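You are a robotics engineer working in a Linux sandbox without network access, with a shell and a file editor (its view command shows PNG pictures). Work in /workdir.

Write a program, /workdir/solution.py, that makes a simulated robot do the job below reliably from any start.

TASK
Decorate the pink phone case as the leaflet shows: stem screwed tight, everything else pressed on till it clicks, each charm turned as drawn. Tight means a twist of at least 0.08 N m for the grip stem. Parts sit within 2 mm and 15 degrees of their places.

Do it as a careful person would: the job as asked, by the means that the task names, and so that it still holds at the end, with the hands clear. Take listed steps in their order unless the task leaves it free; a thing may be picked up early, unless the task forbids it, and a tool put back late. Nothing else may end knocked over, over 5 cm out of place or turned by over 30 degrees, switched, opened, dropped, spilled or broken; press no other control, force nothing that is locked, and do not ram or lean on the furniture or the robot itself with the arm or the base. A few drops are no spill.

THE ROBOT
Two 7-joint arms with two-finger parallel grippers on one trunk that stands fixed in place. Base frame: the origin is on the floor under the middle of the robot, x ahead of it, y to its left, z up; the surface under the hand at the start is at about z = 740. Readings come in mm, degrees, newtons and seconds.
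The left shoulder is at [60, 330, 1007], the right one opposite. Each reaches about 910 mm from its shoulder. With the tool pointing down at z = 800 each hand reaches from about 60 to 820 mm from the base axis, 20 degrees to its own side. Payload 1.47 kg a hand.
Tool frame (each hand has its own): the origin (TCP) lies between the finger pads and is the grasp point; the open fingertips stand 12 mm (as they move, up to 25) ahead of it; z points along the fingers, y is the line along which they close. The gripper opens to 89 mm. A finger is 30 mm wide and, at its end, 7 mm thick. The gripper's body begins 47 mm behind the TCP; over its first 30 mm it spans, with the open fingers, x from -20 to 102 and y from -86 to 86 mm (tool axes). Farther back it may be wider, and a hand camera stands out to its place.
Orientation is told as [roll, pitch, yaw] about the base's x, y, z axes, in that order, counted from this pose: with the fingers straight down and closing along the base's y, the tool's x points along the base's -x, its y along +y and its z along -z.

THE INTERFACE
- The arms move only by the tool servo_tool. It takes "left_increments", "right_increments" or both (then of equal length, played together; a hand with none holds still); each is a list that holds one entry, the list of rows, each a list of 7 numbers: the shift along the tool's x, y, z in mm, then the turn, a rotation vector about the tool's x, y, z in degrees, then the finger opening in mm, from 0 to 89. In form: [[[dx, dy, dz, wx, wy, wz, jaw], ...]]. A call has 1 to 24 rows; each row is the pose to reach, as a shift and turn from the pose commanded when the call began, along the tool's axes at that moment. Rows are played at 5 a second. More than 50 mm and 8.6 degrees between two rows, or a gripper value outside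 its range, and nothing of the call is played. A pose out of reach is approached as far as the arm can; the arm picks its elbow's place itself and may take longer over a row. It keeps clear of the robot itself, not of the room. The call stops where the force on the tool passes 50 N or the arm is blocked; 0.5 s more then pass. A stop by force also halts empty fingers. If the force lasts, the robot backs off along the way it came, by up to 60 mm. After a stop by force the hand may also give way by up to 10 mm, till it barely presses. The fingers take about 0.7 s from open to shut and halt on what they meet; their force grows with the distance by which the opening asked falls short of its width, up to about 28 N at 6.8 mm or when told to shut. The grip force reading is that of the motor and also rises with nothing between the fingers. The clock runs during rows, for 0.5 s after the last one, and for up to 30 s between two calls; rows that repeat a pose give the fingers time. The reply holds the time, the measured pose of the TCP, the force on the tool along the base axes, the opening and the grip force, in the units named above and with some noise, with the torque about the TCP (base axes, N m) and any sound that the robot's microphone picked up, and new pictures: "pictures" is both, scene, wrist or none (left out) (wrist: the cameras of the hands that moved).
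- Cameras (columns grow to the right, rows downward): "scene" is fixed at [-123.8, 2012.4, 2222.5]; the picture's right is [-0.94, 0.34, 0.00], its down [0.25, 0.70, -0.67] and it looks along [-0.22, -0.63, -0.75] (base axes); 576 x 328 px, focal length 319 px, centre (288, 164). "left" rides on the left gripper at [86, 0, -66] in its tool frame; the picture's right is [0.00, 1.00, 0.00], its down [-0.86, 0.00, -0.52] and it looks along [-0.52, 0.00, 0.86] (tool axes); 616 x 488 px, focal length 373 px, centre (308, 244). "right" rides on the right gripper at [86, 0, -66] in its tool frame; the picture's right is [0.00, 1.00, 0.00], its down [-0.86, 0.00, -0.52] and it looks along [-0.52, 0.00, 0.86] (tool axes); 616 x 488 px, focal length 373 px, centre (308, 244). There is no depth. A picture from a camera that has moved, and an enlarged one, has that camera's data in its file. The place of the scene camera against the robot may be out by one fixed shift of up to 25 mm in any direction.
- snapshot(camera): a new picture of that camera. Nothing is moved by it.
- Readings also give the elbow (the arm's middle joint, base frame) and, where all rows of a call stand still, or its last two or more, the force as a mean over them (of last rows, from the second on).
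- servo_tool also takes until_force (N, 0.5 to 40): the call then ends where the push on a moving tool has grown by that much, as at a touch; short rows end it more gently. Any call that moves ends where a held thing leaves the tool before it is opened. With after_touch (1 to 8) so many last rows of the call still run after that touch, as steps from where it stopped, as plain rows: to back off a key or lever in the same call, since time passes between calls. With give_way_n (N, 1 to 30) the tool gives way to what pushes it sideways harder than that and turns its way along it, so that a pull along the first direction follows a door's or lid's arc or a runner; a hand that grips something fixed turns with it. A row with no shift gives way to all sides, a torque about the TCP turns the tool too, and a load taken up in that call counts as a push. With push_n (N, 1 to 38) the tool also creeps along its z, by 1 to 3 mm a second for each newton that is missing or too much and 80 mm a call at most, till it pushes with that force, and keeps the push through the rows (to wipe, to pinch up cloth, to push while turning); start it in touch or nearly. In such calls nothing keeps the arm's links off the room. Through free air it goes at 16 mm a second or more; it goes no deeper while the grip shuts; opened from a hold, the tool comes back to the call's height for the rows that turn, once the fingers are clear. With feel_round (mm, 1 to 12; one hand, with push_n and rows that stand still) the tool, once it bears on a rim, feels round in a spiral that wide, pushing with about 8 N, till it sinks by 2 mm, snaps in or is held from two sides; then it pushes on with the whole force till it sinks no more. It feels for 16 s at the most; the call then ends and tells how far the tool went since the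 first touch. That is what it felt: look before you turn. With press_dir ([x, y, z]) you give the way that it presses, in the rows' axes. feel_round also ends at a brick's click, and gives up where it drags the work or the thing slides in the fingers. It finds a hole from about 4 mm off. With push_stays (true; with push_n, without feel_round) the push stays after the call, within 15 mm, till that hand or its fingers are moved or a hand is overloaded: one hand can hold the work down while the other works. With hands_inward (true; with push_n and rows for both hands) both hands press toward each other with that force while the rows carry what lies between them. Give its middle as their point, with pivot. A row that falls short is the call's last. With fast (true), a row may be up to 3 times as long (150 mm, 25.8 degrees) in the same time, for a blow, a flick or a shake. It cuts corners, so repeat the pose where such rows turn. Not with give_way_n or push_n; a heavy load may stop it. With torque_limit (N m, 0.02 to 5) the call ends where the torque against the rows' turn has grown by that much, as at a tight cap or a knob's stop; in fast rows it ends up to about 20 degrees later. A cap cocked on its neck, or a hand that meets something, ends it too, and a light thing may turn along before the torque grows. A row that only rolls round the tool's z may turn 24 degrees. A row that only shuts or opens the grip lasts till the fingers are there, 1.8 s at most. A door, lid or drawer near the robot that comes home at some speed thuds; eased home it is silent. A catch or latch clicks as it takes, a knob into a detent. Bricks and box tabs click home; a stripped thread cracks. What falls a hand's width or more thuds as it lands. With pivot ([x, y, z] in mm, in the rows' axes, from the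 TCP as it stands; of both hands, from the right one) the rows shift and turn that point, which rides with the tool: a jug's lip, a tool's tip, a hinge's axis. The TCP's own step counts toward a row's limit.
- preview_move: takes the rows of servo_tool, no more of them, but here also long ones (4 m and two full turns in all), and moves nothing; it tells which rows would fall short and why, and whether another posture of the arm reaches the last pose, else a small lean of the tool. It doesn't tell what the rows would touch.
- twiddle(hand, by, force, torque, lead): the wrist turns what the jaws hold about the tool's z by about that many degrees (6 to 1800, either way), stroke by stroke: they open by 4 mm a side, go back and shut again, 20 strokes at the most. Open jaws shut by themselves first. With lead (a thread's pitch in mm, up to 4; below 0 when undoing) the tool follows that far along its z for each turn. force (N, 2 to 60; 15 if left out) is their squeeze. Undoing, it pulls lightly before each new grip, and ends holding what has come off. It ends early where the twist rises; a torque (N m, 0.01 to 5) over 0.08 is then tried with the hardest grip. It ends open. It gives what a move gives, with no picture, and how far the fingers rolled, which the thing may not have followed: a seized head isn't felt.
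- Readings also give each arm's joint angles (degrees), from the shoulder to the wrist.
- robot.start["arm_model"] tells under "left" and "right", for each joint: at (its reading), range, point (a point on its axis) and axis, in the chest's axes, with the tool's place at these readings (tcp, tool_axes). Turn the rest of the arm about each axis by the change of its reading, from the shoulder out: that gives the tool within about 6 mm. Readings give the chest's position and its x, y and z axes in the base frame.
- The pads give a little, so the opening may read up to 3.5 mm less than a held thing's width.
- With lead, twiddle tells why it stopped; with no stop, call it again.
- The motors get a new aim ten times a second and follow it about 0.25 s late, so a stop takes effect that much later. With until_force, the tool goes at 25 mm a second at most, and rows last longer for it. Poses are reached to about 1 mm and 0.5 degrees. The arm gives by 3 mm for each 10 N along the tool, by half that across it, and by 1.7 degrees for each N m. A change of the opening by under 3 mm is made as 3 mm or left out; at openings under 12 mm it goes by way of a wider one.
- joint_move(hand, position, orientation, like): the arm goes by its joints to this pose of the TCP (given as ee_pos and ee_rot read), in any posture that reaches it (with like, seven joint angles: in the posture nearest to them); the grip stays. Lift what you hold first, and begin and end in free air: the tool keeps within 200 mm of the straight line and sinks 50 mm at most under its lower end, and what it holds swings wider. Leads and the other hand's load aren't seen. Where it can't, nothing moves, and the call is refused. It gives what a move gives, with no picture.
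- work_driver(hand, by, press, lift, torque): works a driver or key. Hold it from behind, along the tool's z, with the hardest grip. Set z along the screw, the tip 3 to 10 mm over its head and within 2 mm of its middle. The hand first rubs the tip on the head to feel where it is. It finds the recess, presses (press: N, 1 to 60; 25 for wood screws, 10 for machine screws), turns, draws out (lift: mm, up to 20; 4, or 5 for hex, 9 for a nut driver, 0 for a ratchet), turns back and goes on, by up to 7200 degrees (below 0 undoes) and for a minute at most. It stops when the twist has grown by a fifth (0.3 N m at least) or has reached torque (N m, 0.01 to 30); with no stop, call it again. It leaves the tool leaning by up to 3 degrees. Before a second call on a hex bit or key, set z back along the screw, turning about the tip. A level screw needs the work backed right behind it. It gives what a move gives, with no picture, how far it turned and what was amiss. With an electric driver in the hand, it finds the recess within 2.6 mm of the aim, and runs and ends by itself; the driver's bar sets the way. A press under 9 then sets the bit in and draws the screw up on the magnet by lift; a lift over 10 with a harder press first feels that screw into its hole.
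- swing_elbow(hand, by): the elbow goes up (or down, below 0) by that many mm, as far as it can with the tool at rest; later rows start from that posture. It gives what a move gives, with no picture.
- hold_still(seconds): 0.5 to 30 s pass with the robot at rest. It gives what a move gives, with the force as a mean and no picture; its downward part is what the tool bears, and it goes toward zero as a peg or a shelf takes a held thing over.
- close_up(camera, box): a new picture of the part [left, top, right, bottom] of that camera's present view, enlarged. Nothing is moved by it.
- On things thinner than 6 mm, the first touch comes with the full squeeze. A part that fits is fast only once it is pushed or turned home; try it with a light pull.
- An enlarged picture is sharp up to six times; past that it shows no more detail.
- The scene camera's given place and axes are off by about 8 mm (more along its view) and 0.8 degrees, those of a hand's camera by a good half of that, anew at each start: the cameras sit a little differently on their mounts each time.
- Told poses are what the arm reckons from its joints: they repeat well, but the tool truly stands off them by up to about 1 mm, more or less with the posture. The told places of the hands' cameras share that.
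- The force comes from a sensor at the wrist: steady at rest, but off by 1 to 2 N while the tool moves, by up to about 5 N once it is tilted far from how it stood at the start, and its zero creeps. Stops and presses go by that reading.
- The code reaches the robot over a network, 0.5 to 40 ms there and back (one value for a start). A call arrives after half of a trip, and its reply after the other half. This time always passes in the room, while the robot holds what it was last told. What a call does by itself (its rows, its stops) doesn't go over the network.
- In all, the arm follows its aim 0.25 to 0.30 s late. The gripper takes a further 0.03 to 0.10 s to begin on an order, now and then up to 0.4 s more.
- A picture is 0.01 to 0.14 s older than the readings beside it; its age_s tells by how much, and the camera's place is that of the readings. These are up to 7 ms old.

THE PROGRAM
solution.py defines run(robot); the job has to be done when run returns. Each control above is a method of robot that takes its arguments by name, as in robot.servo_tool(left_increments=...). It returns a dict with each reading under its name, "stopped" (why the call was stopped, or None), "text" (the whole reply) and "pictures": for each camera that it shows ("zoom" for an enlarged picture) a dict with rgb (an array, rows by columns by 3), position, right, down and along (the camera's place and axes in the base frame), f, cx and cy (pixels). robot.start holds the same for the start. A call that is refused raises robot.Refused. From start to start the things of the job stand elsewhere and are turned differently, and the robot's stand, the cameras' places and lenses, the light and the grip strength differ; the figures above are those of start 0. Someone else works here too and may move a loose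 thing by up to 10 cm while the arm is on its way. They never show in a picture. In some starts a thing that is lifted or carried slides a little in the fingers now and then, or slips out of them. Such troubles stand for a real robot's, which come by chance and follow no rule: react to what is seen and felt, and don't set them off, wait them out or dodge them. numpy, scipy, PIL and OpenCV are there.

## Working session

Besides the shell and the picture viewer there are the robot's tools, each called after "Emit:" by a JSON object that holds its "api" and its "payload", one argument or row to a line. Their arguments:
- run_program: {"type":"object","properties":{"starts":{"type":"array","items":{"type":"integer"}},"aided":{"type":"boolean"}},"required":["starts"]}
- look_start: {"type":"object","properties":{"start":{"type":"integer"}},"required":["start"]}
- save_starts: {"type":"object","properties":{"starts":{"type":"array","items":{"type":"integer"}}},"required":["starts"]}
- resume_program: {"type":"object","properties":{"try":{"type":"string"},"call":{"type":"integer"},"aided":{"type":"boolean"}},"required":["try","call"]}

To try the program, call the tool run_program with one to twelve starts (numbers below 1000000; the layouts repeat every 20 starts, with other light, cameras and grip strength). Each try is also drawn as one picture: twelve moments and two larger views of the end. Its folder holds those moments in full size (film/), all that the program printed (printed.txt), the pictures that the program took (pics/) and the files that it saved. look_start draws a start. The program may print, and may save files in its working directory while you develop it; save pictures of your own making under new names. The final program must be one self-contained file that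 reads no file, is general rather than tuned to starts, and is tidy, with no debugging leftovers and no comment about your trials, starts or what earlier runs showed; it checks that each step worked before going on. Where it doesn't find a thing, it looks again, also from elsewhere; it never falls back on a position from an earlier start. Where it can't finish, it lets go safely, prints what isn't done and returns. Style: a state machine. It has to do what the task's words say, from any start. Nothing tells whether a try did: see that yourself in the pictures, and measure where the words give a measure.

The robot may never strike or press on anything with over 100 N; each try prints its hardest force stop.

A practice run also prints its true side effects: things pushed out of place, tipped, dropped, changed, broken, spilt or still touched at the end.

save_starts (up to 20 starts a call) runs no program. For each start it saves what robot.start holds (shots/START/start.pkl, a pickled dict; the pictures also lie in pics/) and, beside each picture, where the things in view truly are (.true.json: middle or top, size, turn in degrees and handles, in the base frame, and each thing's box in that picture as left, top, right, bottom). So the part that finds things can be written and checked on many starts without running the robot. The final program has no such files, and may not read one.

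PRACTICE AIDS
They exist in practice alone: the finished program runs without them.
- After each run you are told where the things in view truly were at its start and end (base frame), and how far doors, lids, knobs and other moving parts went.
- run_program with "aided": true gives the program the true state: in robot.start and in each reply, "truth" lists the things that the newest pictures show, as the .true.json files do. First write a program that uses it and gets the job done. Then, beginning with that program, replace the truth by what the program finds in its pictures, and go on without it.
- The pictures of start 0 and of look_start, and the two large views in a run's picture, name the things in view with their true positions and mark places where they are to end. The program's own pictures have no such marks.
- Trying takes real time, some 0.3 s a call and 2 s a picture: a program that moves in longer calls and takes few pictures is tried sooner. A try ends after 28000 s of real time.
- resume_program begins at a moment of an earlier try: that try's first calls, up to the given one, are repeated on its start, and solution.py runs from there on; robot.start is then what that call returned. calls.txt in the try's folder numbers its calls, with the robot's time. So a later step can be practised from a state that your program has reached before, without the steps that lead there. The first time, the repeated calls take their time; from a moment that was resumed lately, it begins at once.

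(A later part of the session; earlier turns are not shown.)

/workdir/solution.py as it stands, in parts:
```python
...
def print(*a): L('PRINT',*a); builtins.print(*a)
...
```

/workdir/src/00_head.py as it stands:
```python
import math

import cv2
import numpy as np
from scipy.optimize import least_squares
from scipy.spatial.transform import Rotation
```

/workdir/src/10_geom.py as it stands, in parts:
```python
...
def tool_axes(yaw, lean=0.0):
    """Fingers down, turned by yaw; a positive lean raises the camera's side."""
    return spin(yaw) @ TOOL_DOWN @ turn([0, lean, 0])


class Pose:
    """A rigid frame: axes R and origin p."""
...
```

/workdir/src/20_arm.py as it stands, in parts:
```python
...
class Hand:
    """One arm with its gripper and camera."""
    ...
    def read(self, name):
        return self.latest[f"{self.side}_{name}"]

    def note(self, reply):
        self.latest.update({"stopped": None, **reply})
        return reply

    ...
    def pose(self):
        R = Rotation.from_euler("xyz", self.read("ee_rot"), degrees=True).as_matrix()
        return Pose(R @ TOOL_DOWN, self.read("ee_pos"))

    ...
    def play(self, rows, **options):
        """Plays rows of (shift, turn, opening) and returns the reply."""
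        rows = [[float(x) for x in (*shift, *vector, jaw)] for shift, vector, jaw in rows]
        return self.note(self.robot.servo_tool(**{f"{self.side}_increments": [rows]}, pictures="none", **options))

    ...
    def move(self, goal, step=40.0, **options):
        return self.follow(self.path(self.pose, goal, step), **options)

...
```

```bash
cd /workdir && wc -l src/* && sed -n '1,175p' runs/016_start2/trace.txt | cut -c1-190
```

```text
    8 src/00_head.py
   75 src/10_geom.py
  157 src/20_arm.py
  104 src/30_case.py
  120 src/40_parts.py
  199 src/50_fit.py
  152 src/60_bench.py
  107 src/70_plan.py
  346 src/80_job.py
 1268 total
   0.0 == survey 
   1.0    #1 l [ 339.7  190.  1099.4] w27 F [ 0.  -0.2  0.2] gap 88.8 
   2.4    #3 r [ 340.1 -190.6 1100.3] w334 F [-0.1  0.1  0. ] gap 88.8 
   3.7    #5 l [ 430.4  130.2 1120.6] w27 F [0.  0.1 0.3] gap 88.8 
   5.1    #7 r [ 429.9 -129.4 1120.4] w332 F [-0.4  0.2  0.2] gap 88.8 
   9.1    #9 r [ 300.6 -419.9 1029.2] w321 F [-0.1  0.2  0.3] gap 88.8 
  13.3    #10 l [474.8  26.3 910.9] w56 F [-0.1 -0.2  0.3] gap 88.8 
  15.6    #12 l [517.8 129.2 880.5] w42 F [ 0.  -0.1  0. ] gap 88.8 
  19.0    #14 l [487.8  77.9 866.2] w121 F [-0.1 -0.1  0.1] gap 88.8 
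  21.0    #16 l [459.8  28.1 906.2] w129 F [-0.1  0.   0.2] gap 88.8 
  24.4    #18 l [496.5  68.5 902.1] w191 F [-0.2  0.   0.2] gap 88.8 
  26.6    #20 l [409.9  81.7 880. ] w197 F [-0.1 -0.1  0.2] gap 88.8 
  26.6  mount [-0.72  1.53  0.28] case [488.57  69.99 769.27]
  32.0    #22 l [ 300.5  420.8 1029.4] w39 F [-0.1 -0.1  0.1] gap 88.8 
  32.9    #23 l [ 299.6  420.1 1030.6] w39 F [-0.1  0.   0.2] gap 88.8 
  38.1    #24 r [478.3  34.1 911.9] w299 F [0. 0. 0.] gap 88.8 
  40.3    #26 r [515.8 113.  878.9] w298 F [ 0.   0.3 -0.4] gap 88.8 
  43.6    #28 r [490.   67.6 865.3] w227 F [-0.2  0.2 -0.2] gap 88.8 
  45.6    #30 r [461.9 112.8 904.3] w221 F [ 0.  -0.1  0.5] gap 88.8 
  49.0    #32 r [500.9  70.4 901.4] w158 F [0.  0.  0.2] gap 88.8 
  51.2    #34 r [414.1  56.6 878.9] w150 F [0.  0.  0.2] gap 88.8 
  51.2  mount [-4.   -3.96 -0.91] case [489.    69.59 768.79]
  51.2 == find stem
  54.4    #36 r [409.1 -26.2 842.7] w140 F [0.1 0.2 0.1] gap 88.8 
  56.2    #38 r [ 413.6 -143.5  842.8] w153 F [0.1 0.1 0.3] gap 88.8 
  56.2  fit inspect [447.91 -80.1  752.75] tilt 2.8 yaw -2.9 score 31 out 0.84 amiss 0.02 err [-0.   0.2  0.7] T0
  56.2 == decide stem
  56.2  plan left (0, 0, 0, 1.5) w 25.5 pick [489. 234.] put [423. 231.] cpu 0.1
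  56.2 == pick stem
  62.5    #40 r [ 329.4 -352.  1030. ] w275 F [0.2 0.1 0.1] gap 88.8 
  64.2    #41 r [ 299.9 -419.7 1029.6] w320 F [ 0.2 -0.1  0.1] gap 88.8 
  69.6    #42 l [448.4 -79.2 936.2] w234 F [-0.4 -0.1  0.1] gap 33.6 
  71.9    #43 l [447.6 -80.9 810.5] w234 F [-0.4  0.   0.1] gap 33.6 
  73.9    #45 l [448.3 -80.  780.3] w233 F [-0.3  0.1  0.2] gap 33.6 
  74.8    #46 l [447.5 -79.5 780.4] w234 F [-0.2  0.   0. ] gap 33.6 
  75.8    #47 l [447.5 -79.5 780.4] w234 F [-0.2  0.   0. ] gap 33.6 
  76.7    #48 l [448.4 -79.8 780.4] w233 F [-0.4  0.   0.1] gap 33.6 
  78.0    #49 l [448.4 -79.8 780.3] w233 F [-0.3 -0.1  0.2] gap 25.5 
  78.0  fit pre [447.77 -79.7  752.76] tilt 0.2 yaw -84.2 score 5 out 0.80 amiss 0.01 err [-0.2  0.3  0.8] T0
  78.0  fit measure_hold [448.08 -79.94 752.75] tilt 0.8 yaw -82.7 score -82 out 0.58 amiss 0.09 err [-0.   0.1  0.8] T0
  78.0  held [-0.09  0.15 27.55] moved [ 0.27  0.27 -0.  ] turn [-0. -0.  0.]
  78.0 == carry stem
  79.5    #51 l [448.4 -79.7 792.2] w233 F [-0.4  0.   0.2] gap 25.5 
  82.3    #52 l [483.4  70.1 836.8] w231 F [-0.3 -0.1 -0.1] gap 25.5 
  82.3 == insert stem
  82.3  case [489.09  70.23 769.27] moved [0.52 0.24 0.  ] yaw -90.08
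  82.3  fit measure_hold [483.2   69.81 809.25] tilt 2.1 yaw -69.6 score -76 out 0.52 amiss 0.10 err [-0.1 -0.2  0.2] T0
  82.3  held [-0.1   0.21 27.55] moved [-0.01  0.06  0.  ] turn [ 0. -0.  0.]
  84.5    #55 l [484.   71.2 804.4] w231 F [-0.2  0.  -0.2] gap 25.5 
  85.4    #56 l [484.2  69.3 804.5] w231 F [-0.3 -0.1  0. ] gap 25.5 
  86.3    #57 l [484.2  71.2 806. ] w231 F [-0.4 -0.1 -0.1] gap 25.5 
  87.3    #58 l [485.   70.2 804.5] w231 F [-0.3 -0.1  0. ] gap 25.5 
  88.9    #59 l [484.9  70.  799.9] w231 F [-0.2 -0.2  0.2] gap 25.5 stopped in row 6 (left hand): the force on the tool changed by as much
  88.9 == screw stem
  91.9    #60 l [484.6  69.6 799.7] w135 F [-2.7  1.3  4.4] gap 25.5 
  94.8    #61 l [484.1  69.8 799.4] w39 F [-3.4  1.6  6.2] gap 25.5 
  96.6    #62 l [484.1  69.9 799.4] w39 F [-0.1 -0.2  0. ] gap 33.3 
  97.5    #63 l [484.2  69.7 797.2] w40 F [-0.3 -0.2  0. ] gap 33.3 
  98.4    #64 l [483.5  70.4 799.6] w39 F [-0.3 -0.3  0.1] gap 33.3 
  99.4    #65 l [484.9  70.4 799.3] w39 F [-0.5 -0.2  0. ] gap 33.3 
 126.4    #66 l [483.   70.4 798.4] w39 F [-0.3 -0.2  0. ] gap 38.4  fingers rolled: 360.0
 160.9    #67 l [483.   68.9 798.3] w106 F [-0.3  0.   0. ] gap 38.4 the twist at the wrist rose to the torque asked for fingers rolled: 310.0
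 160.9 == release stem
 162.1    #68 l [483.   68.9 798.2] w106 F [-0.2 -0.2  0. ] gap 38.4 
 163.6    #69 l [482.7  69.2 838.3] w106 F [-0.4 -0.1  0. ] gap 38.4 
 163.6 == check stem
 165.1    #70 l [482.8  69.2 838.1] w106 F [-0.4 -0.1  0.1] gap 88.8 
 165.1  case [488.06  69.71 769.27] moved [-1.03 -0.57  0.  ] yaw -89.56
 165.1  fit check [483.06  69.65 770.07] tilt 1.2 yaw -68.6 score -5 out 0.72 amiss 0.03 err [-1.  -0.2  1.1] T0
 165.1  TRUTH {'name': 'grip stem', 'centre': [484.0, 70.0, 776.0], 'size': [26.0, 26.0, 22.0], 'yaw': 106.0, 'tilt': 0, 'foot_top_z': [766.0, 787.0]} seat [483.06  69.67 769.27]
 165.1 == find guard
 170.6    #73 l [ 298.9  419.4 1030.3] w40 F [-0.3 -0.2  0. ] gap 88.8 
 175.8    #74 r [393.4 -82.5 832.2] w320 F [-0.1  0.1  0.1] gap 88.8 
 177.6    #76 r [402.2  35.5 832.4] w310 F [0.  0.  0.1] gap 88.8 
 177.6  fit inspect [360.68 -23.89 742.43] tilt 0.7 yaw 127.7 score 358 out 0.89 amiss 0.05 err [ 0.7  0.1 -1.1] T0
 177.6 == decide guard
 177.6  plan left (0, 0, 0, 0.0) w 31.0 pick [388. 267.] put [457. 207.] cpu 0.0
 177.6 == pick guard
 184.0    #78 r [ 309.2 -385.8 1030.4] w317 F [0.  0.1 0.4] gap 88.8 
 185.2    #79 r [ 299.7 -419.7 1030.1] w321 F [0.1 0.4 0.5] gap 88.8 
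 190.5    #80 l [ 360.3  -23.7 1009.7] w267 F [-0.3 -0.1  0.2] gap 38.7 
 193.6    #81 l [361.1 -24.7 800.1] w268 F [-0.2 -0.1  0.1] gap 38.7 
 195.7    #83 l [359.4 -23.8 769.3] w267 F [-0.1 -0.1  0.1] gap 38.7 
 196.6    #84 l [359.2 -25.5 770.4] w267 F [-0.4 -0.1  0.2] gap 38.7 
 197.5    #85 l [358.8 -24.3 769. ] w268 F [-0.2 -0.1  0. ] gap 38.7 
 198.5    #86 l [359.5 -25.2 768.8] w268 F [-0.1 -0.1  0. ] gap 38.7 
 199.8    #87 l [360.  -24.4 768.9] w267 F [-0.2 -0.1  0. ] gap 31.2 
 199.8  fit pre [359.27 -24.55 742.42] tilt 0.9 yaw -52.3 score -93 out 0.91 amiss 0.04 err [-0.7 -0.6 -1.1] T0
 199.8  fit measure_hold [358.86 -25.29 742.43] tilt 1.1 yaw -53.0 score 2 out 0.86 amiss 0.04 err [-1.1 -1.3 -1.1] T0
 199.8  held [-1.54  0.06 26.46] moved [-0.77  0.34 -0.01] turn [-0.  0. -0.]
 199.8 == carry guard
 201.4    #89 l [359.2 -24.2 782. ] w267 F [-0.4 -0.2  0. ] gap 31.2 
 204.5    #90 l [535.7  90.8 842.1] w207 F [-0.4 -0.2 -0.1] gap 31.2 
 205.4    #91 l [535.7  89.3 843.2] w207 F [-0.4 -0.3 -0.1] gap 31.2 
 205.4 == insert guard
 205.4  case [488.03  69.78 769.27] moved [-0.06  0.15  0.  ] yaw -89.47
 205.4  fit measure_hold [534.28  89.14 816.74] tilt 1.0 yaw -90.2 score 116 out 0.86 amiss 0.02 err [-1.7  0.1 -1.8] T0
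 205.4  held [-1.56  0.11 26.45] moved [-0.02  0.05 -0.01] turn [-0. -0.  0.]
 208.0    #94 l [534.9  89.6 803.8] w207 F [-0.3 -0.3 -0.2] gap 31.2 
 208.9    #95 l [536.1  89.7 803.7] w207 F [-0.2 -0.3 -0.1] gap 31.2 
 209.9    #96 l [536.2  89.8 803.5] w207 F [-0.3 -0.1 -0.1] gap 31.2 
 210.8    #97 l [534.6  89.7 803.4] w207 F [-0.2 -0.2 -0.1] gap 31.2 
 212.8    #98 l [535.8  89.7 797.7] w207 F [-0.4 -0.3  0.3] gap 30.9 stopped in row 7 (left hand): the force on the tool changed by as much
 212.8  contact height 1.97 lateral [ 0.13 -0.07]
 216.3    #99 l [534.2  89.8 794.1] w207 F [ 3.3 -4.1 13.7] gap 30.9  heard: snap
 216.3  pressed True height -1.64 lateral [-1.29 -0.06]
 216.3 == release guard
 218.1    #100 l [534.   89.7 794.1] w207 F [-0.2 -0.5  0. ] gap 36.0 
 219.6    #101 l [529.9  92.9 824.3] w207 F [-0.2 -0.2  0. ] gap 36.0 
 219.6 == check guard
 221.1    #102 l [529.9  92.9 824.2] w207 F [-0.1 -0.3  0. ] gap 88.8 
 221.1  case [487.98  70.11 769.27] moved [0.04 0.1  0.  ] yaw -89.75
 221.1  fit check [534.06  89.4  769.27] tilt 0.1 yaw -90.1 score 188 out 0.87 amiss 0.03 err [ 0.1 -0.6 -0.2] T0
 221.1  TRUTH {'name': 'camera guard', 'centre': [534.0, 90.0, 770.0], 'size': [31.0, 61.0, 9.0], 'yaw': 90.0, 'tilt': 0, 'foot_top_z': [765.0, 774.0]} seat [534.29  89.71 769.27]
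 221.1 == find round
 223.4    #105 l [537.9 213.8 840.1] w220 F [-0.2 -0.3 -0.1] gap 88.8 
 225.2    #107 l [490.5 320.3 839.6] w207 F [-0.1 -0.3  0. ] gap 88.8 
 225.2  fit inspect [546.06 279.44 755.  ] tilt 0.7 yaw 2.6 score 77 out 0.98 amiss 0.08 err [-0.9 -0.6 -1. ] T0
 225.2 == decide round
 225.2  plan left (0, 0, 0, 1.5) w 16.9 pick [413. 114.] put [465. 112.] cpu 0.0
 225.2 == pick round
 229.9    #109 l [545.4 279.7 812.4] w114 F [-0.3 -0.4  0.1] gap 24.9 
 231.9    #111 l [546.1 279.7 782.5] w113 F [-0.3 -0.2  0. ] gap 24.9 
 232.8    #112 l [546.7 280.4 783.6] w113 F [-0.2 -0.2  0. ] gap 24.9 
 233.8    #113 l [545.4 280.4 782.7] w114 F [-0.1 -0.4 -0.1] gap 24.9 
 234.7    #114 l [545.6 280.6 782.5] w113 F [-0.3 -0.3  0. ] gap 24.9 
 236.0    #115 l [545.6 280.6 782.6] w113 F [-0.2 -0.4  0.1] gap 16.8 
 236.0  fit pre [545.94 280.33 755.  ] tilt 0.1 yaw -161.7 score 51 out 0.96 amiss 0.00 err [-0.1  0.3 -1. ] T0
 236.0  fit measure_hold [545.36 280.56 755.  ] tilt 0.7 yaw -163.0 score -7 out 0.74 amiss 0.22 err [-0.6  0.6 -1.1] T0
 236.0  held [-0.04  0.05 27.61] moved [-0.39  0.48  0.01] turn [ 0. -0.  0.]
 236.0 == carry round
 237.5    #117 l [546.4 280.4 795. ] w113 F [-0.2 -0.3 -0.1] gap 16.8 
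 240.4    #118 l [521.5  49.1 833.6] w111 F [-0.3 -0.2 -0.1] gap 16.8 
 240.4 == insert round
 240.4  case [488.09  70.73 769.27] moved [0.06 0.54 0.  ] yaw -89.90
 240.4  fit measure_hold [521.3   49.42 805.99] tilt 0.7 yaw 170.5 score 8 out 0.79 amiss 0.12 err [ 0.3  1.4 -1.1] T0
 240.4  held [-0.33  0.1  27.61] moved [-0.3   0.06  0.01] turn [ 0.  0. -0.]
 242.4    #121 l [521.2  49.9 804.4] w111 F [-0.1 -0.5  0. ] gap 16.8 
 243.4    #122 l [521.2  49.9 804.5] w111 F [-0.2 -0.5  0.1] gap 16.8 
 244.3    #123 l [521.5  48.3 805.9] w112 F [-0.3 -0.3  0. ] gap 16.8 
 245.2    #124 l [521.1  49.5 804.6] w111 F [-0.3 -0.3  0. ] gap 16.8 
 247.6    #125 l [521.7  49.3 797.1] w112 F [-0.3 -0.4  0.5] gap 16.8 stopped in row 9 (left hand): the force on the tool changed by as much
 247.6  contact height 0.22 lateral [ 0.37 -0.16]
 251.2    #126 l [521.1  50.2 795.9] w111 F [ 0.6 -2.  18.4] gap 16.8  heard: snap
 251.2  pressed True height -0.98 lateral [0.08 0.49]
 251.2 == release round
 252.9    #127 l [521.1  50.7 796. ] w111 F [-0.1 -0.4  0.1] gap 21.9 
 254.5    #128 l [515.9  53.  823.5] w112 F [-0.4 -0.2 -0.1] gap 21.9  heard: pop
 254.5 == check round
 256.2    #129 l [516.   52.9 823.5] w112 F [-0.3 -0.2  0. ] gap 88.8 
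 256.2  case [487.89  70.53 769.27] moved [-0.26 -0.29  0.  ] yaw -90.06
 256.2  fit check [520.99  49.51 770.47] tilt 0.6 yaw 168.3 score 45 out 0.92 amiss 0.02 err [ 0.  -0.5  0.4] T0
 256.2  TRUTH {'name': 'round charm', 'centre': [521.0, 50.0, 772.0], 'size': [17.0, 17.0, 12.0], 'yaw': 92.0, 'tilt': 0, 'foot_top_z': [767.0, 778.0]} seat [520.87  49.5  769.27]
 256.2 == find star
 259.1    #132 l [440.9 256.5 840.6] w104 F [-0.2 -0.2  0.1] gap 88.8 
 260.0    #133 l [439.6 255.  838. ] w105 F [-0.2 -0.2  0. ] gap 88.8 
 262.2    #135 l [556.8 268.4 839.1] w101 F [-0.4 -0.4  0. ] gap 88.8 
 262.2  fit inspect [497.73 219.76 752.23] tilt 0.3 yaw 73.9 score 137 out 0.84 amiss 0.01 err [-0.3  0.1  0.2] T0
 262.2 == decide star
 262.2  plan left (270, 0, 0, 1.5) w 18.8 pick [377. 124.] put [493. 120.] cpu 0.0
 262.2 == pick star
 265.2    #137 l [498.2 220.2 810.3] w124 F [-0.2 -0.6  0.1] gap 26.7 
 267.2    #139 l [499.  220.5 780.3] w124 F [-0.2 -0.6  0. ] gap 26.7 
 268.1    #140 l [498.5 220.3 780.1] w124 F [-0.1 -0.6  0.1] gap 26.7 
 269.5    #141 l [498.5 220.4 780.1] w124 F [-0.2 -0.5  0.1] gap 18.9 
 269.5  fit pre [497.72 219.95 752.22] tilt 0.1 yaw -70.1 score 70 out 0.87 amiss 0.02 err [-0.4  0.3  0.2] T0
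 269.5  fit measure_hold [497.45 220.27 752.22] tilt 0.7 yaw -70.6 score 60 out 0.77 amiss 0.02 err [-0.6  0.6  0.2] T0
 269.5  held [-0.28  0.94 27.88] moved [-0.39  0.15  0.  ] turn [ 0. -0.  0.]
 269.5 == carry star
 270.9    #143 l [498.3 220.5 791.6] w124 F [-0.2 -0.5  0. ] gap 18.9 
 273.9    #144 l [554.1  48.8 834.2] w120 F [-0.2 -0.2  0.1] gap 18.9 
 273.9 == insert star
 273.9  case [487.9   70.74 769.27] moved [-0.01  0.16  0.  ] yaw -90.10
 273.9  fit measure_hold [552.75  48.92 806.31] tilt 2.6 yaw -87.8 score 28 out 0.70 amiss 0.08 err [-0.2  0.   0.2] T0
 273.9  held [-0.17  1.34 27.89] moved [0.11 0.41 0.01] turn [-0. -0. -0.]
```

```bash
cd /workdir && cat > dev/p11.py <<'E'

def run(robot):
    np.set_printoptions(suppress=True,linewidth=200,precision=1)
    latest=dict(robot.start); H=Hand(robot,'left',latest); out=open('log.txt','w')
    def P(*a): print(*a,file=out,flush=True)
    for goal in ([484,70,830],[600,200,830]):
        G=Pose(tool_axes(90),goal); H.move(G); P('arrive',H.pose.p-G.p,H.read('joint angles'))
        C=np.zeros(3); R=G.R
        def go(d,n=2,steps=1,**o):
            nonlocal C
            d=np.array(d,float); C=C+d
            H.play([(R.T@d*(k+1)/steps,(0,0,0),89) for k in range(steps)]+[(R.T@d,(0,0,0),89)]*(n-1),**o); return H.pose.p-G.p-C
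        P('zero',*[go([0,0,0]) for _ in range(4)])
        H.note(robot.hold_still(seconds=2)); P('hold',H.pose.p-G.p-C)
        P('x.3',*[go([.3,0,0]) for _ in range(8)])
        P('-x.3',*[go([-.3,0,0]) for _ in range(8)])
        P('y.3 long',*[go([0,.3,0],8) for _ in range(6)])
        P('z-1',*[go([0,0,-1]) for _ in range(8)])
        P('z+-8',*[go([0,0,8*(-1)**k],2,4) for k in range(8)])
        P('z+-8 long',*[go([0,0,8*(-1)**k],10,4) for k in range(6)])
        P('z+-8 until',*[go([0,0,8*(-1)**k],2,4,until_force=10) for k in range(6)])
        P(H.read('joint angles'))
    P(latest['text'])
E
cat src/00_head.py src/10_geom.py src/20_arm.py dev/p11.py > solution.py
```

```text
(no output)
```

Emit:
{"api": "run_program", "payload": {
  "starts": [2],
  "aided": true
}}

```text
start 2: the program ran to its end; ended at 169 s after 112 calls; force stops 0; side effects: none; picture: runs/017_start2/film.png
truly, at the start (base frame, mm): star charm middle [499.0, 220.0, 754.0], turned -70.0 degrees; round charm middle [547.0, 280.0, 758.0], turned 122.0 degrees; triangle charm middle [525.0, -131.0, 754.0], turned -115.0 degrees; square charm middle [448.0, 220.0, 754.0], turned -60.0 degrees; heart charm middle [473.0, -132.0, 757.0], turned 25.0 degrees; diamond charm middle [548.0, -80.0, 754.0], turned -120.0 degrees; hexagon charm middle [509.0, 256.0, 758.0], turned 88.0 degrees; camera guard middle [360.0, -24.0, 744.0], turned 128.0 degrees; grip stem middle [448.0, -80.0, 759.0], turned -90.0 degrees; grip disc middle [322.0, 81.0, 745.0], turned 176.0 degrees; pentagon charm middle [499.0, -80.0, 754.0], turned -65.0 degrees; charm case middle [488.0, 70.0, 762.0], turned -90.0 degrees; oval charm middle [473.0, 270.0, 754.0], turned -65.0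 degrees
truly, at the end (base frame, mm): star charm middle [499.0, 220.0, 754.0], turned -70.0 degrees; round charm middle [547.0, 280.0, 758.0], turned 122.0 degrees; triangle charm middle [525.0, -131.0, 754.0], turned -115.0 degrees; square charm middle [448.0, 220.0, 754.0], turned -60.0 degrees; heart charm middle [473.0, -132.0, 757.0], turned 25.0 degrees; diamond charm middle [548.0, -80.0, 754.0], turned -120.0 degrees; hexagon charm middle [509.0, 256.0, 758.0], turned 88.0 degrees; camera guard middle [360.0, -24.0, 744.0], turned 128.0 degrees; grip stem middle [448.0, -80.0, 759.0], turned -90.0 degrees; grip disc middle [322.0, 81.0, 745.0], turned 176.0 degrees; oval charm middle [473.0, 270.0, 754.0], turned -65.0 degrees; charm case middle [488.0, 70.0, 762.0], turned -90.0 degrees; leaflet middle [749.0, -31.0, 873.0], turned -104.0 degrees; pentagon charm middle [499.0, -80.0, 754.0], turned -65.0 degrees; small purple plug middle [507.0, 541.0, 744.0], turned -90.0 degrees; pocket power bank middle [623.0, 595.0, 771.0], turned -90.0 degrees
```

```bash
cd /workdir && cat runs/017_start2/log.txt
```

```text
arrive [-0.2  0.2 -0.7] [45.0, 16.4, -14.0, 121.1, 6.1, 43.0, -62.7]
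zero [-0.2  0.1 -0.6] [-0.2  0.1 -0.6] [-0.2  0.1 -0.6] [-0.2  0.1 -0.6]
hold [-0.2  0.1 -0.5]
x.3 [-0.5  0.1 -0.6] [-0.1 -0.5 -0.5] [-0.4 -0.5 -0.5] [ 0.2  0.3 -0.4] [-0.2  0.3 -0.4] [-0.5  0.3 -0.3] [-0.2 -0.5 -0.6] [-0.6 -0.5 -0.6]
-x.3 [-0.3 -0.5 -0.6] [ 0.  -0.5 -0.6] [-0.2  0.1 -0.3] [ 0.1  0.1 -0.3] [ 0.4  0.1 -0.3] [ 0.  -0.6 -0.4] [ 0.4 -0.6 -0.5] [-0.2  0.2 -0.6]
y.3 long [-0.2 -0.1 -0.7] [-0.2 -0.4 -0.7] [-0.2 -0.7 -0.7] [-0.2  0.3 -0.5] [-0.2  0.  -0.5] [-0.2 -0.3 -0.5]
z-1 [-0.1 -0.2 -0.7] [ 0.1 -0.4  0.1] [-0.2 -0.2  0.5] [-0.4 -0.2  0.5] [-0.3 -0.2  0.3] [-0.4 -0.3  0.3] [-0.4  0.1  0.2] [-0.2  0.1  0.2]
z+-8 [ 0.  -0.2  0. ] [-0.3 -0.  -0.1] [-0.3  0.3 -0.2] [-0.2 -0.2 -0.6] [-0.1 -0.   0.1] [-0.4  0.1 -0.2] [-0.3 -0.1  0.2] [-0.3 -0.2 -0.2]
z+-8 long [-0.3 -0.1 -0.3] [-0.2 -0.2 -0.5] [-0.7 -0.3  0.3] [-0.4 -0.1  0.3] [-0.2 -0.4  0. ] [ 0.  -0.3 -0.1]
z+-8 until [ 0.  -0.2 -0.2] [-0.2  0.1 -0.6] [-0.6 -0.   0.1] [-0.6  0.1 -0.4] [-0.1 -0.1 -0.4] [-0.2 -0.4 -0.1]
[45.8, 17.2, -14.9, 121.5, 6.9, 41.9, -63.5]
arrive [0.6 0.8 0.9] [29.1, 26.5, -17.3, 106.5, 9.9, 48.5, -83.3]
zero [0.3 0.5 0.8] [0.3 0.5 0.8] [0.3 0.5 0.8] [0.3 0.5 0.8]
hold [0.3 0.5 0.8]
x.3 [-0.   0.5  0.8] [ 0.3 -0.1  0.9] [-0.  -0.1  1. ] [-0.3 -0.1  1. ] [0.  0.6 0.7] [ 0.6 -0.3  0.7] [ 0.4 -0.2  0.8] [-0.  -0.2  0.7]
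-x.3 [ 0.4 -0.2  0.7] [ 0.6 -0.2  0.7] [ 0.9 -0.2  0.7] [ 0.5 -0.2  0.6] [ 0.8 -0.2  0.6] [0.6 0.1 0.6] [1.  0.1 0.6] [-0.5  0.2  0.6]
y.3 long [-0.4 -0.2  0.6] [0.3 0.3 0.7] [0.3 0.  0.6] [ 0.3 -0.3  0.6] [-0.3  0.1  0.5] [0.3 0.3 0.7]
z-1 [0.3 0.4 0.6] [0.1 0.4 0.5] [0.3 0.3 0.1] [0.  0.5 0.4] [0.1 0.5 0.3] [0.2 0.5 0.2] [0.2 0.2 0.3] [0.3 0.6 0.3]
z+-8 [0.6 0.  0.3] [0.1 0.2 0.3] [0.6 0.1 1.1] [0.3 0.2 0.8] [0.5 0.2 0.5] [0.2 0.2 0.9] [0.3 0.4 0.2] [0.2 0.1 0.4]
z+-8 long [0.3 0.4 0.6] [0.4 0.1 0.3] [ 0.4 -0.1  0.3] [ 0.3 -0.2  0.5] [0.1 0.  0.4] [ 0.3 -0.1  0.7]
z+-8 until [ 0.4 -0.4  0.1] [ 0.1 -0.4  0.5] [ 0.3 -0.4  0.6] [ 0.  -0.2  0.5] [ 0.  -0.4  0.4] [0.5 0.  0.4]
[29.0, 27.3, -17.3, 106.8, 10.3, 47.4, -83.6]
t: 168.6
left_ee_pos: [600.5, 201.8, 822.4]
left_ee_rot: [-0.1, -0.2, 89.8]
left_contact_force: [-0.4, -0.1, 0.1]
left_wrist_torque: [0.02, -0.05, 0.0]
left_finger_gap: 88.8
left_grip_force: 0.0
left_joint angles: [29.0, 27.3, -17.3, 106.8, 10.3, 47.4, -83.6]
left_elbow: [224.0, 257.0, 1244.0]
right_ee_pos: [373.0, -119.6, 1067.7]
right_ee_rot: [0.0, 0.0, 0.0]
right_contact_force: [0.0, 0.2, 0.4]
right_wrist_torque: [-0.01, 0.0, 0.0]
right_finger_gap: 88.8
right_grip_force: 0.1
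right_joint angles: [62.4, -21.8, -23.3, 120.1, -8.6, 80.3, -137.9]
right_elbow: [48.9, -397.0, 1296.9]
left joints allow a turn about the tool's z of: [100.0, -290.0]
chest position: [0.0, -0.0, 1007.0]
chest axes: [[1.0, 0.0, 0.0], [0.0, 1.0, 0.0], [0.0, 0.0, 1.0]]
```

```bash
cd /workdir && wc -l src/*.py && cat src/00_head.py src/10_geom.py src/20_arm.py
```

```text
    8 src/00_head.py
   75 src/10_geom.py
  157 src/20_arm.py
  104 src/30_case.py
  120 src/40_parts.py
  199 src/50_fit.py
  152 src/60_bench.py
  107 src/70_plan.py
  346 src/80_job.py
 1268 total
import math

import cv2
import numpy as np
from scipy.optimize import least_squares
from scipy.spatial.transform import Rotation


# ---------------------------------------------------------------- geometry

UP = np.array([0.0, 0.0, 1.0])
TOOL_DOWN = np.diag([-1.0, 1.0, -1.0])


def unit(v):
    v = np.asarray(v, float)
    return v / np.maximum(np.linalg.norm(v, axis=-1, keepdims=True), 1e-9)


def turn(vector):
    """The rotation by a rotation vector in degrees."""
    return cv2.Rodrigues(np.radians(np.asarray(vector, float)))[0]


def turn_of(R):
    return Rotation.from_matrix(R).as_rotvec(degrees=True)


def spin(angle):
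    c, s = math.cos(math.radians(angle)), math.sin(math.radians(angle))
    return np.array([[c, -s, 0.0], [s, c, 0.0], [0.0, 0.0, 1.0]])


def angle_between(a, b):
    return math.degrees(math.acos(min(1.0, max(-1.0, float(unit(a) @ unit(b))))))


def swing(a, b):
    """The shortest rotation that takes direction a to direction b."""
    axis = np.cross(a, b)
    if np.linalg.norm(axis) < 1e-7:
        axis = np.cross(a, [1.0, 0.0, 0.0] if abs(unit(a)[0]) < 0.9 else [0.0, 1.0, 0.0])
    return turn(unit(axis) * angle_between(a, b))


def heading(v):
    return math.degrees(math.atan2(v[1], v[0]))


def wrap(angle, period=360.0):
    return (angle + period / 2) % period - period / 2


def tool_axes(yaw, lean=0.0):
    """Fingers down, turned by yaw; a positive lean raises the camera's side."""
    return spin(yaw) @ TOOL_DOWN @ turn([0, lean, 0])


class Pose:
    """A rigid frame: axes R and origin p."""

    def __init__(self, R, p):
        self.R, self.p = np.array(R, float), np.array(p, float)

    def __matmul__(self, other):
        return Pose(self.R @ other.R, self.R @ other.p + self.p)

    def __call__(self, points):
        return np.asarray(points, float) @ self.R.T + self.p

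    @property
    def inverse(self):
        return Pose(self.R.T, -self.R.T @ self.p)

    @property
    def tilt(self):
        return angle_between(self.R[:, 2], UP)

    def shifted(self, shift):
        return Pose(self.R, self.p + shift)

    def raised(self, height):
        return Pose(self.R, self.p + height * UP)
# ---------------------------------------------------------------- hands and cameras

CAMERA_MOUNT = Pose(np.array([[0, 1, 0], [-0.85622, 0, -0.51661], [-0.51661, 0, 0.85622]]).T, [86.4, 0, -66.1])
WIDE_OPEN = 89.0


def fingertip(gap):
    """How far the fingertips stand ahead of the TCP at this opening."""
    return float(np.interp(gap, [0, 12, 20, 30, 40, 60, 89], [24.2, 25.1, 25.2, 24.7, 23.9, 21.0, 12.2]))


class Trouble(Exception):
    """A step did not work out; the state machine decides what comes next."""


class View:
    """A picture with the pose of the tool that carried its camera."""

    def __init__(self, picture, tool, mount, gains=(1.0, 1.0, 1.0)):
        self.rgb = np.ascontiguousarray(picture["rgb"])
        self.gains = np.array(gains, np.float32)
        self.f = float(picture["f"])
        self.centre = np.array([picture["cx"] - 0.5, picture["cy"] - 0.5])
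        self.size = np.array(self.rgb.shape[1::-1])
        self.tool = tool
        self.camera = tool @ mount

    def project(self, points, camera=None):
        camera = camera or self.camera
        local = (np.asarray(points, float) - camera.p) @ camera.R
        return self.centre + self.f * local[..., :2] / np.maximum(local[..., 2:], 1.0)

    def rays(self, pixels):
        flat = (np.asarray(pixels, float) - self.centre) / self.f
        return np.concatenate([flat, np.ones(flat.shape[:-1] + (1,))], -1) @ self.camera.R.T

    def on_level(self, pixels, z):
        rays = self.rays(pixels)
        return self.camera.p + rays * (z - self.camera.p[2]) / np.minimum(rays[..., 2:], -0.02)

    def scale(self, point):
        """Pixels per mm at this point."""
        return self.f / max((np.asarray(point) - self.camera.p) @ self.camera.R[:, 2], 1.0)

    def shows(self, pixels, margin=0):
        return np.all((pixels >= margin) & (pixels <= self.size - 1 - margin), axis=-1)

    def colours(self, blur):
        """The picture, white-balanced and smoothed, from 0 to about 1."""
        return cv2.GaussianBlur(self.rgb * self.gains / 255, (0, 0), blur)

    def sample(self, image, points):
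        """The image's values at a grid of points in the room."""
        pixels = self.project(points).astype(np.float32)
        return cv2.remap(image, pixels[..., 0], pixels[..., 1], cv2.INTER_LINEAR, borderMode=cv2.BORDER_REPLICATE)


class Hand:
    """One arm with its gripper and camera."""

    def __init__(self, robot, side, latest):
        self.robot, self.side, self.latest = robot, side, latest
        self.sign = 1 if side == "left" else -1
        self.shoulder = np.array(robot.start["chest position"]) + robot.start["arm_model"][side]["point"][0]
        self.lens = robot.start["pictures"][side]
        self.mount, self.gains, self.case = CAMERA_MOUNT, np.ones(3), None
        self.jaw = WIDE_OPEN

    def read(self, name):
        return self.latest[f"{self.side}_{name}"]

    def note(self, reply):
        self.latest.update({"stopped": None, **reply})
        return reply

    @property
    def pose(self):
        R = Rotation.from_euler("xyz", self.read("ee_rot"), degrees=True).as_matrix()
        return Pose(R @ TOOL_DOWN, self.read("ee_pos"))

    @property
    def force(self):
        return np.array(self.read("contact_force"))

    @property
    def gap(self):
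        return float(self.read("finger_gap"))

    def stretch(self, pose):
        """Distance from shoulder to wrist, and how far the last joint is wound (0 to 360)."""
        along = pose.R[:, 2]
        arm = pose.p - 246.8 * along - self.shoulder
        outward = unit(arm - (arm @ along) * along)
        return np.linalg.norm(arm - 76 * outward), heading([-outward @ pose.R[:, 0], outward @ pose.R[:, 1]]) * -1 % 360

    def reaches(self, pose, spare=6.0):
        stretch, winding = self.stretch(pose)
        return 200 < stretch < 648.5 - spare and 22 < winding < 338

    def play(self, rows, **options):
        """Plays rows of (shift, turn, opening) and returns the reply."""
        rows = [[float(x) for x in (*shift, *vector, jaw)] for shift, vector, jaw in rows]
        return self.note(self.robot.servo_tool(**{f"{self.side}_increments": [rows]}, pictures="none", **options))

    def path(self, start, goal, step):
        """Poses from start to goal that turn the way round that the last joint allows."""
        leans, yaws = [], []
        for pose in (start, goal):
            lean = swing(-UP, pose.R[:, 2])
            about = heading(pose.p - self.shoulder) + self.stretch(pose)[1]
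            leans.append(turn_of(lean))
            yaws.append(about + wrap(heading(-(lean.T @ pose.R)[:, 0]) - about))
        angle = math.hypot(yaws[1] - yaws[0], np.linalg.norm(leans[1] - leans[0]))
        count = max(1, math.ceil(np.linalg.norm(goal.p - start.p) / step), math.ceil(angle / 7.5))
        return [Pose(turn(leans[0] + s * (leans[1] - leans[0])) @ tool_axes(yaws[0] + s * (yaws[1] - yaws[0])),
                     start.p + s * (goal.p - start.p)) for s in np.arange(1, count + 1) / count]

    def follow(self, poses, **options):
        """Goes through the poses. Returns why it was stopped, or None."""
        for first in range(0, len(poses), 23):
            back = self.pose.inverse
            rows = [(back(pose.p), turn_of(back.R @ pose.R), self.jaw) for pose in poses[first:first + 23]]
            stopped = self.play(rows + rows[-1:], **options)["stopped"]
            if stopped:
                return stopped
        return None

    def move(self, goal, step=40.0, **options):
        return self.follow(self.path(self.pose, goal, step), **options)

    def settle(self, goal, within=0.25):
        """Takes out what is left of the way to the goal."""
        for _ in range(3):
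            if np.linalg.norm(self.pose.p - goal.p) < within or self.move(goal):
                break

    def set_jaw(self, jaw):
        self.jaw = jaw
        return self.play([((0, 0, 0), (0, 0, 0), jaw)] * 3)

    def look(self):
        picture = self.note(self.robot.snapshot(camera=self.side))["pictures"][self.side]
        return View(picture, self.pose, self.mount, self.gains)

    def look_at(self, point, radius):
        """An enlarged picture of what lies within the radius of the point."""
        whole = View(self.lens, self.pose, self.mount)
        half = np.minimum(max(radius * whole.scale(point), 41) * whole.size / whole.size[1], whole.size / 2)
        centre = np.clip(whole.project(point), half, whole.size - half)
        box = [int(round(x)) for x in (*(centre - half), *(centre + half))]
        picture = self.note(self.robot.close_up(camera=self.side, box=box))["pictures"]["zoom"]
        return View(picture, self.pose, self.mount, self.gains)

    def viewpoint(self, point, R, distance, below=-6.0, right=0.0):
        """The tool pose with axes R whose camera sees the point so many degrees below and right of its axis."""
        ray = self.mount.R @ unit([math.tan(math.radians(right)), math.tan(math.radians(below)), 1])
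        return Pose(R, point - R @ (self.mount.p + distance * ray))
```

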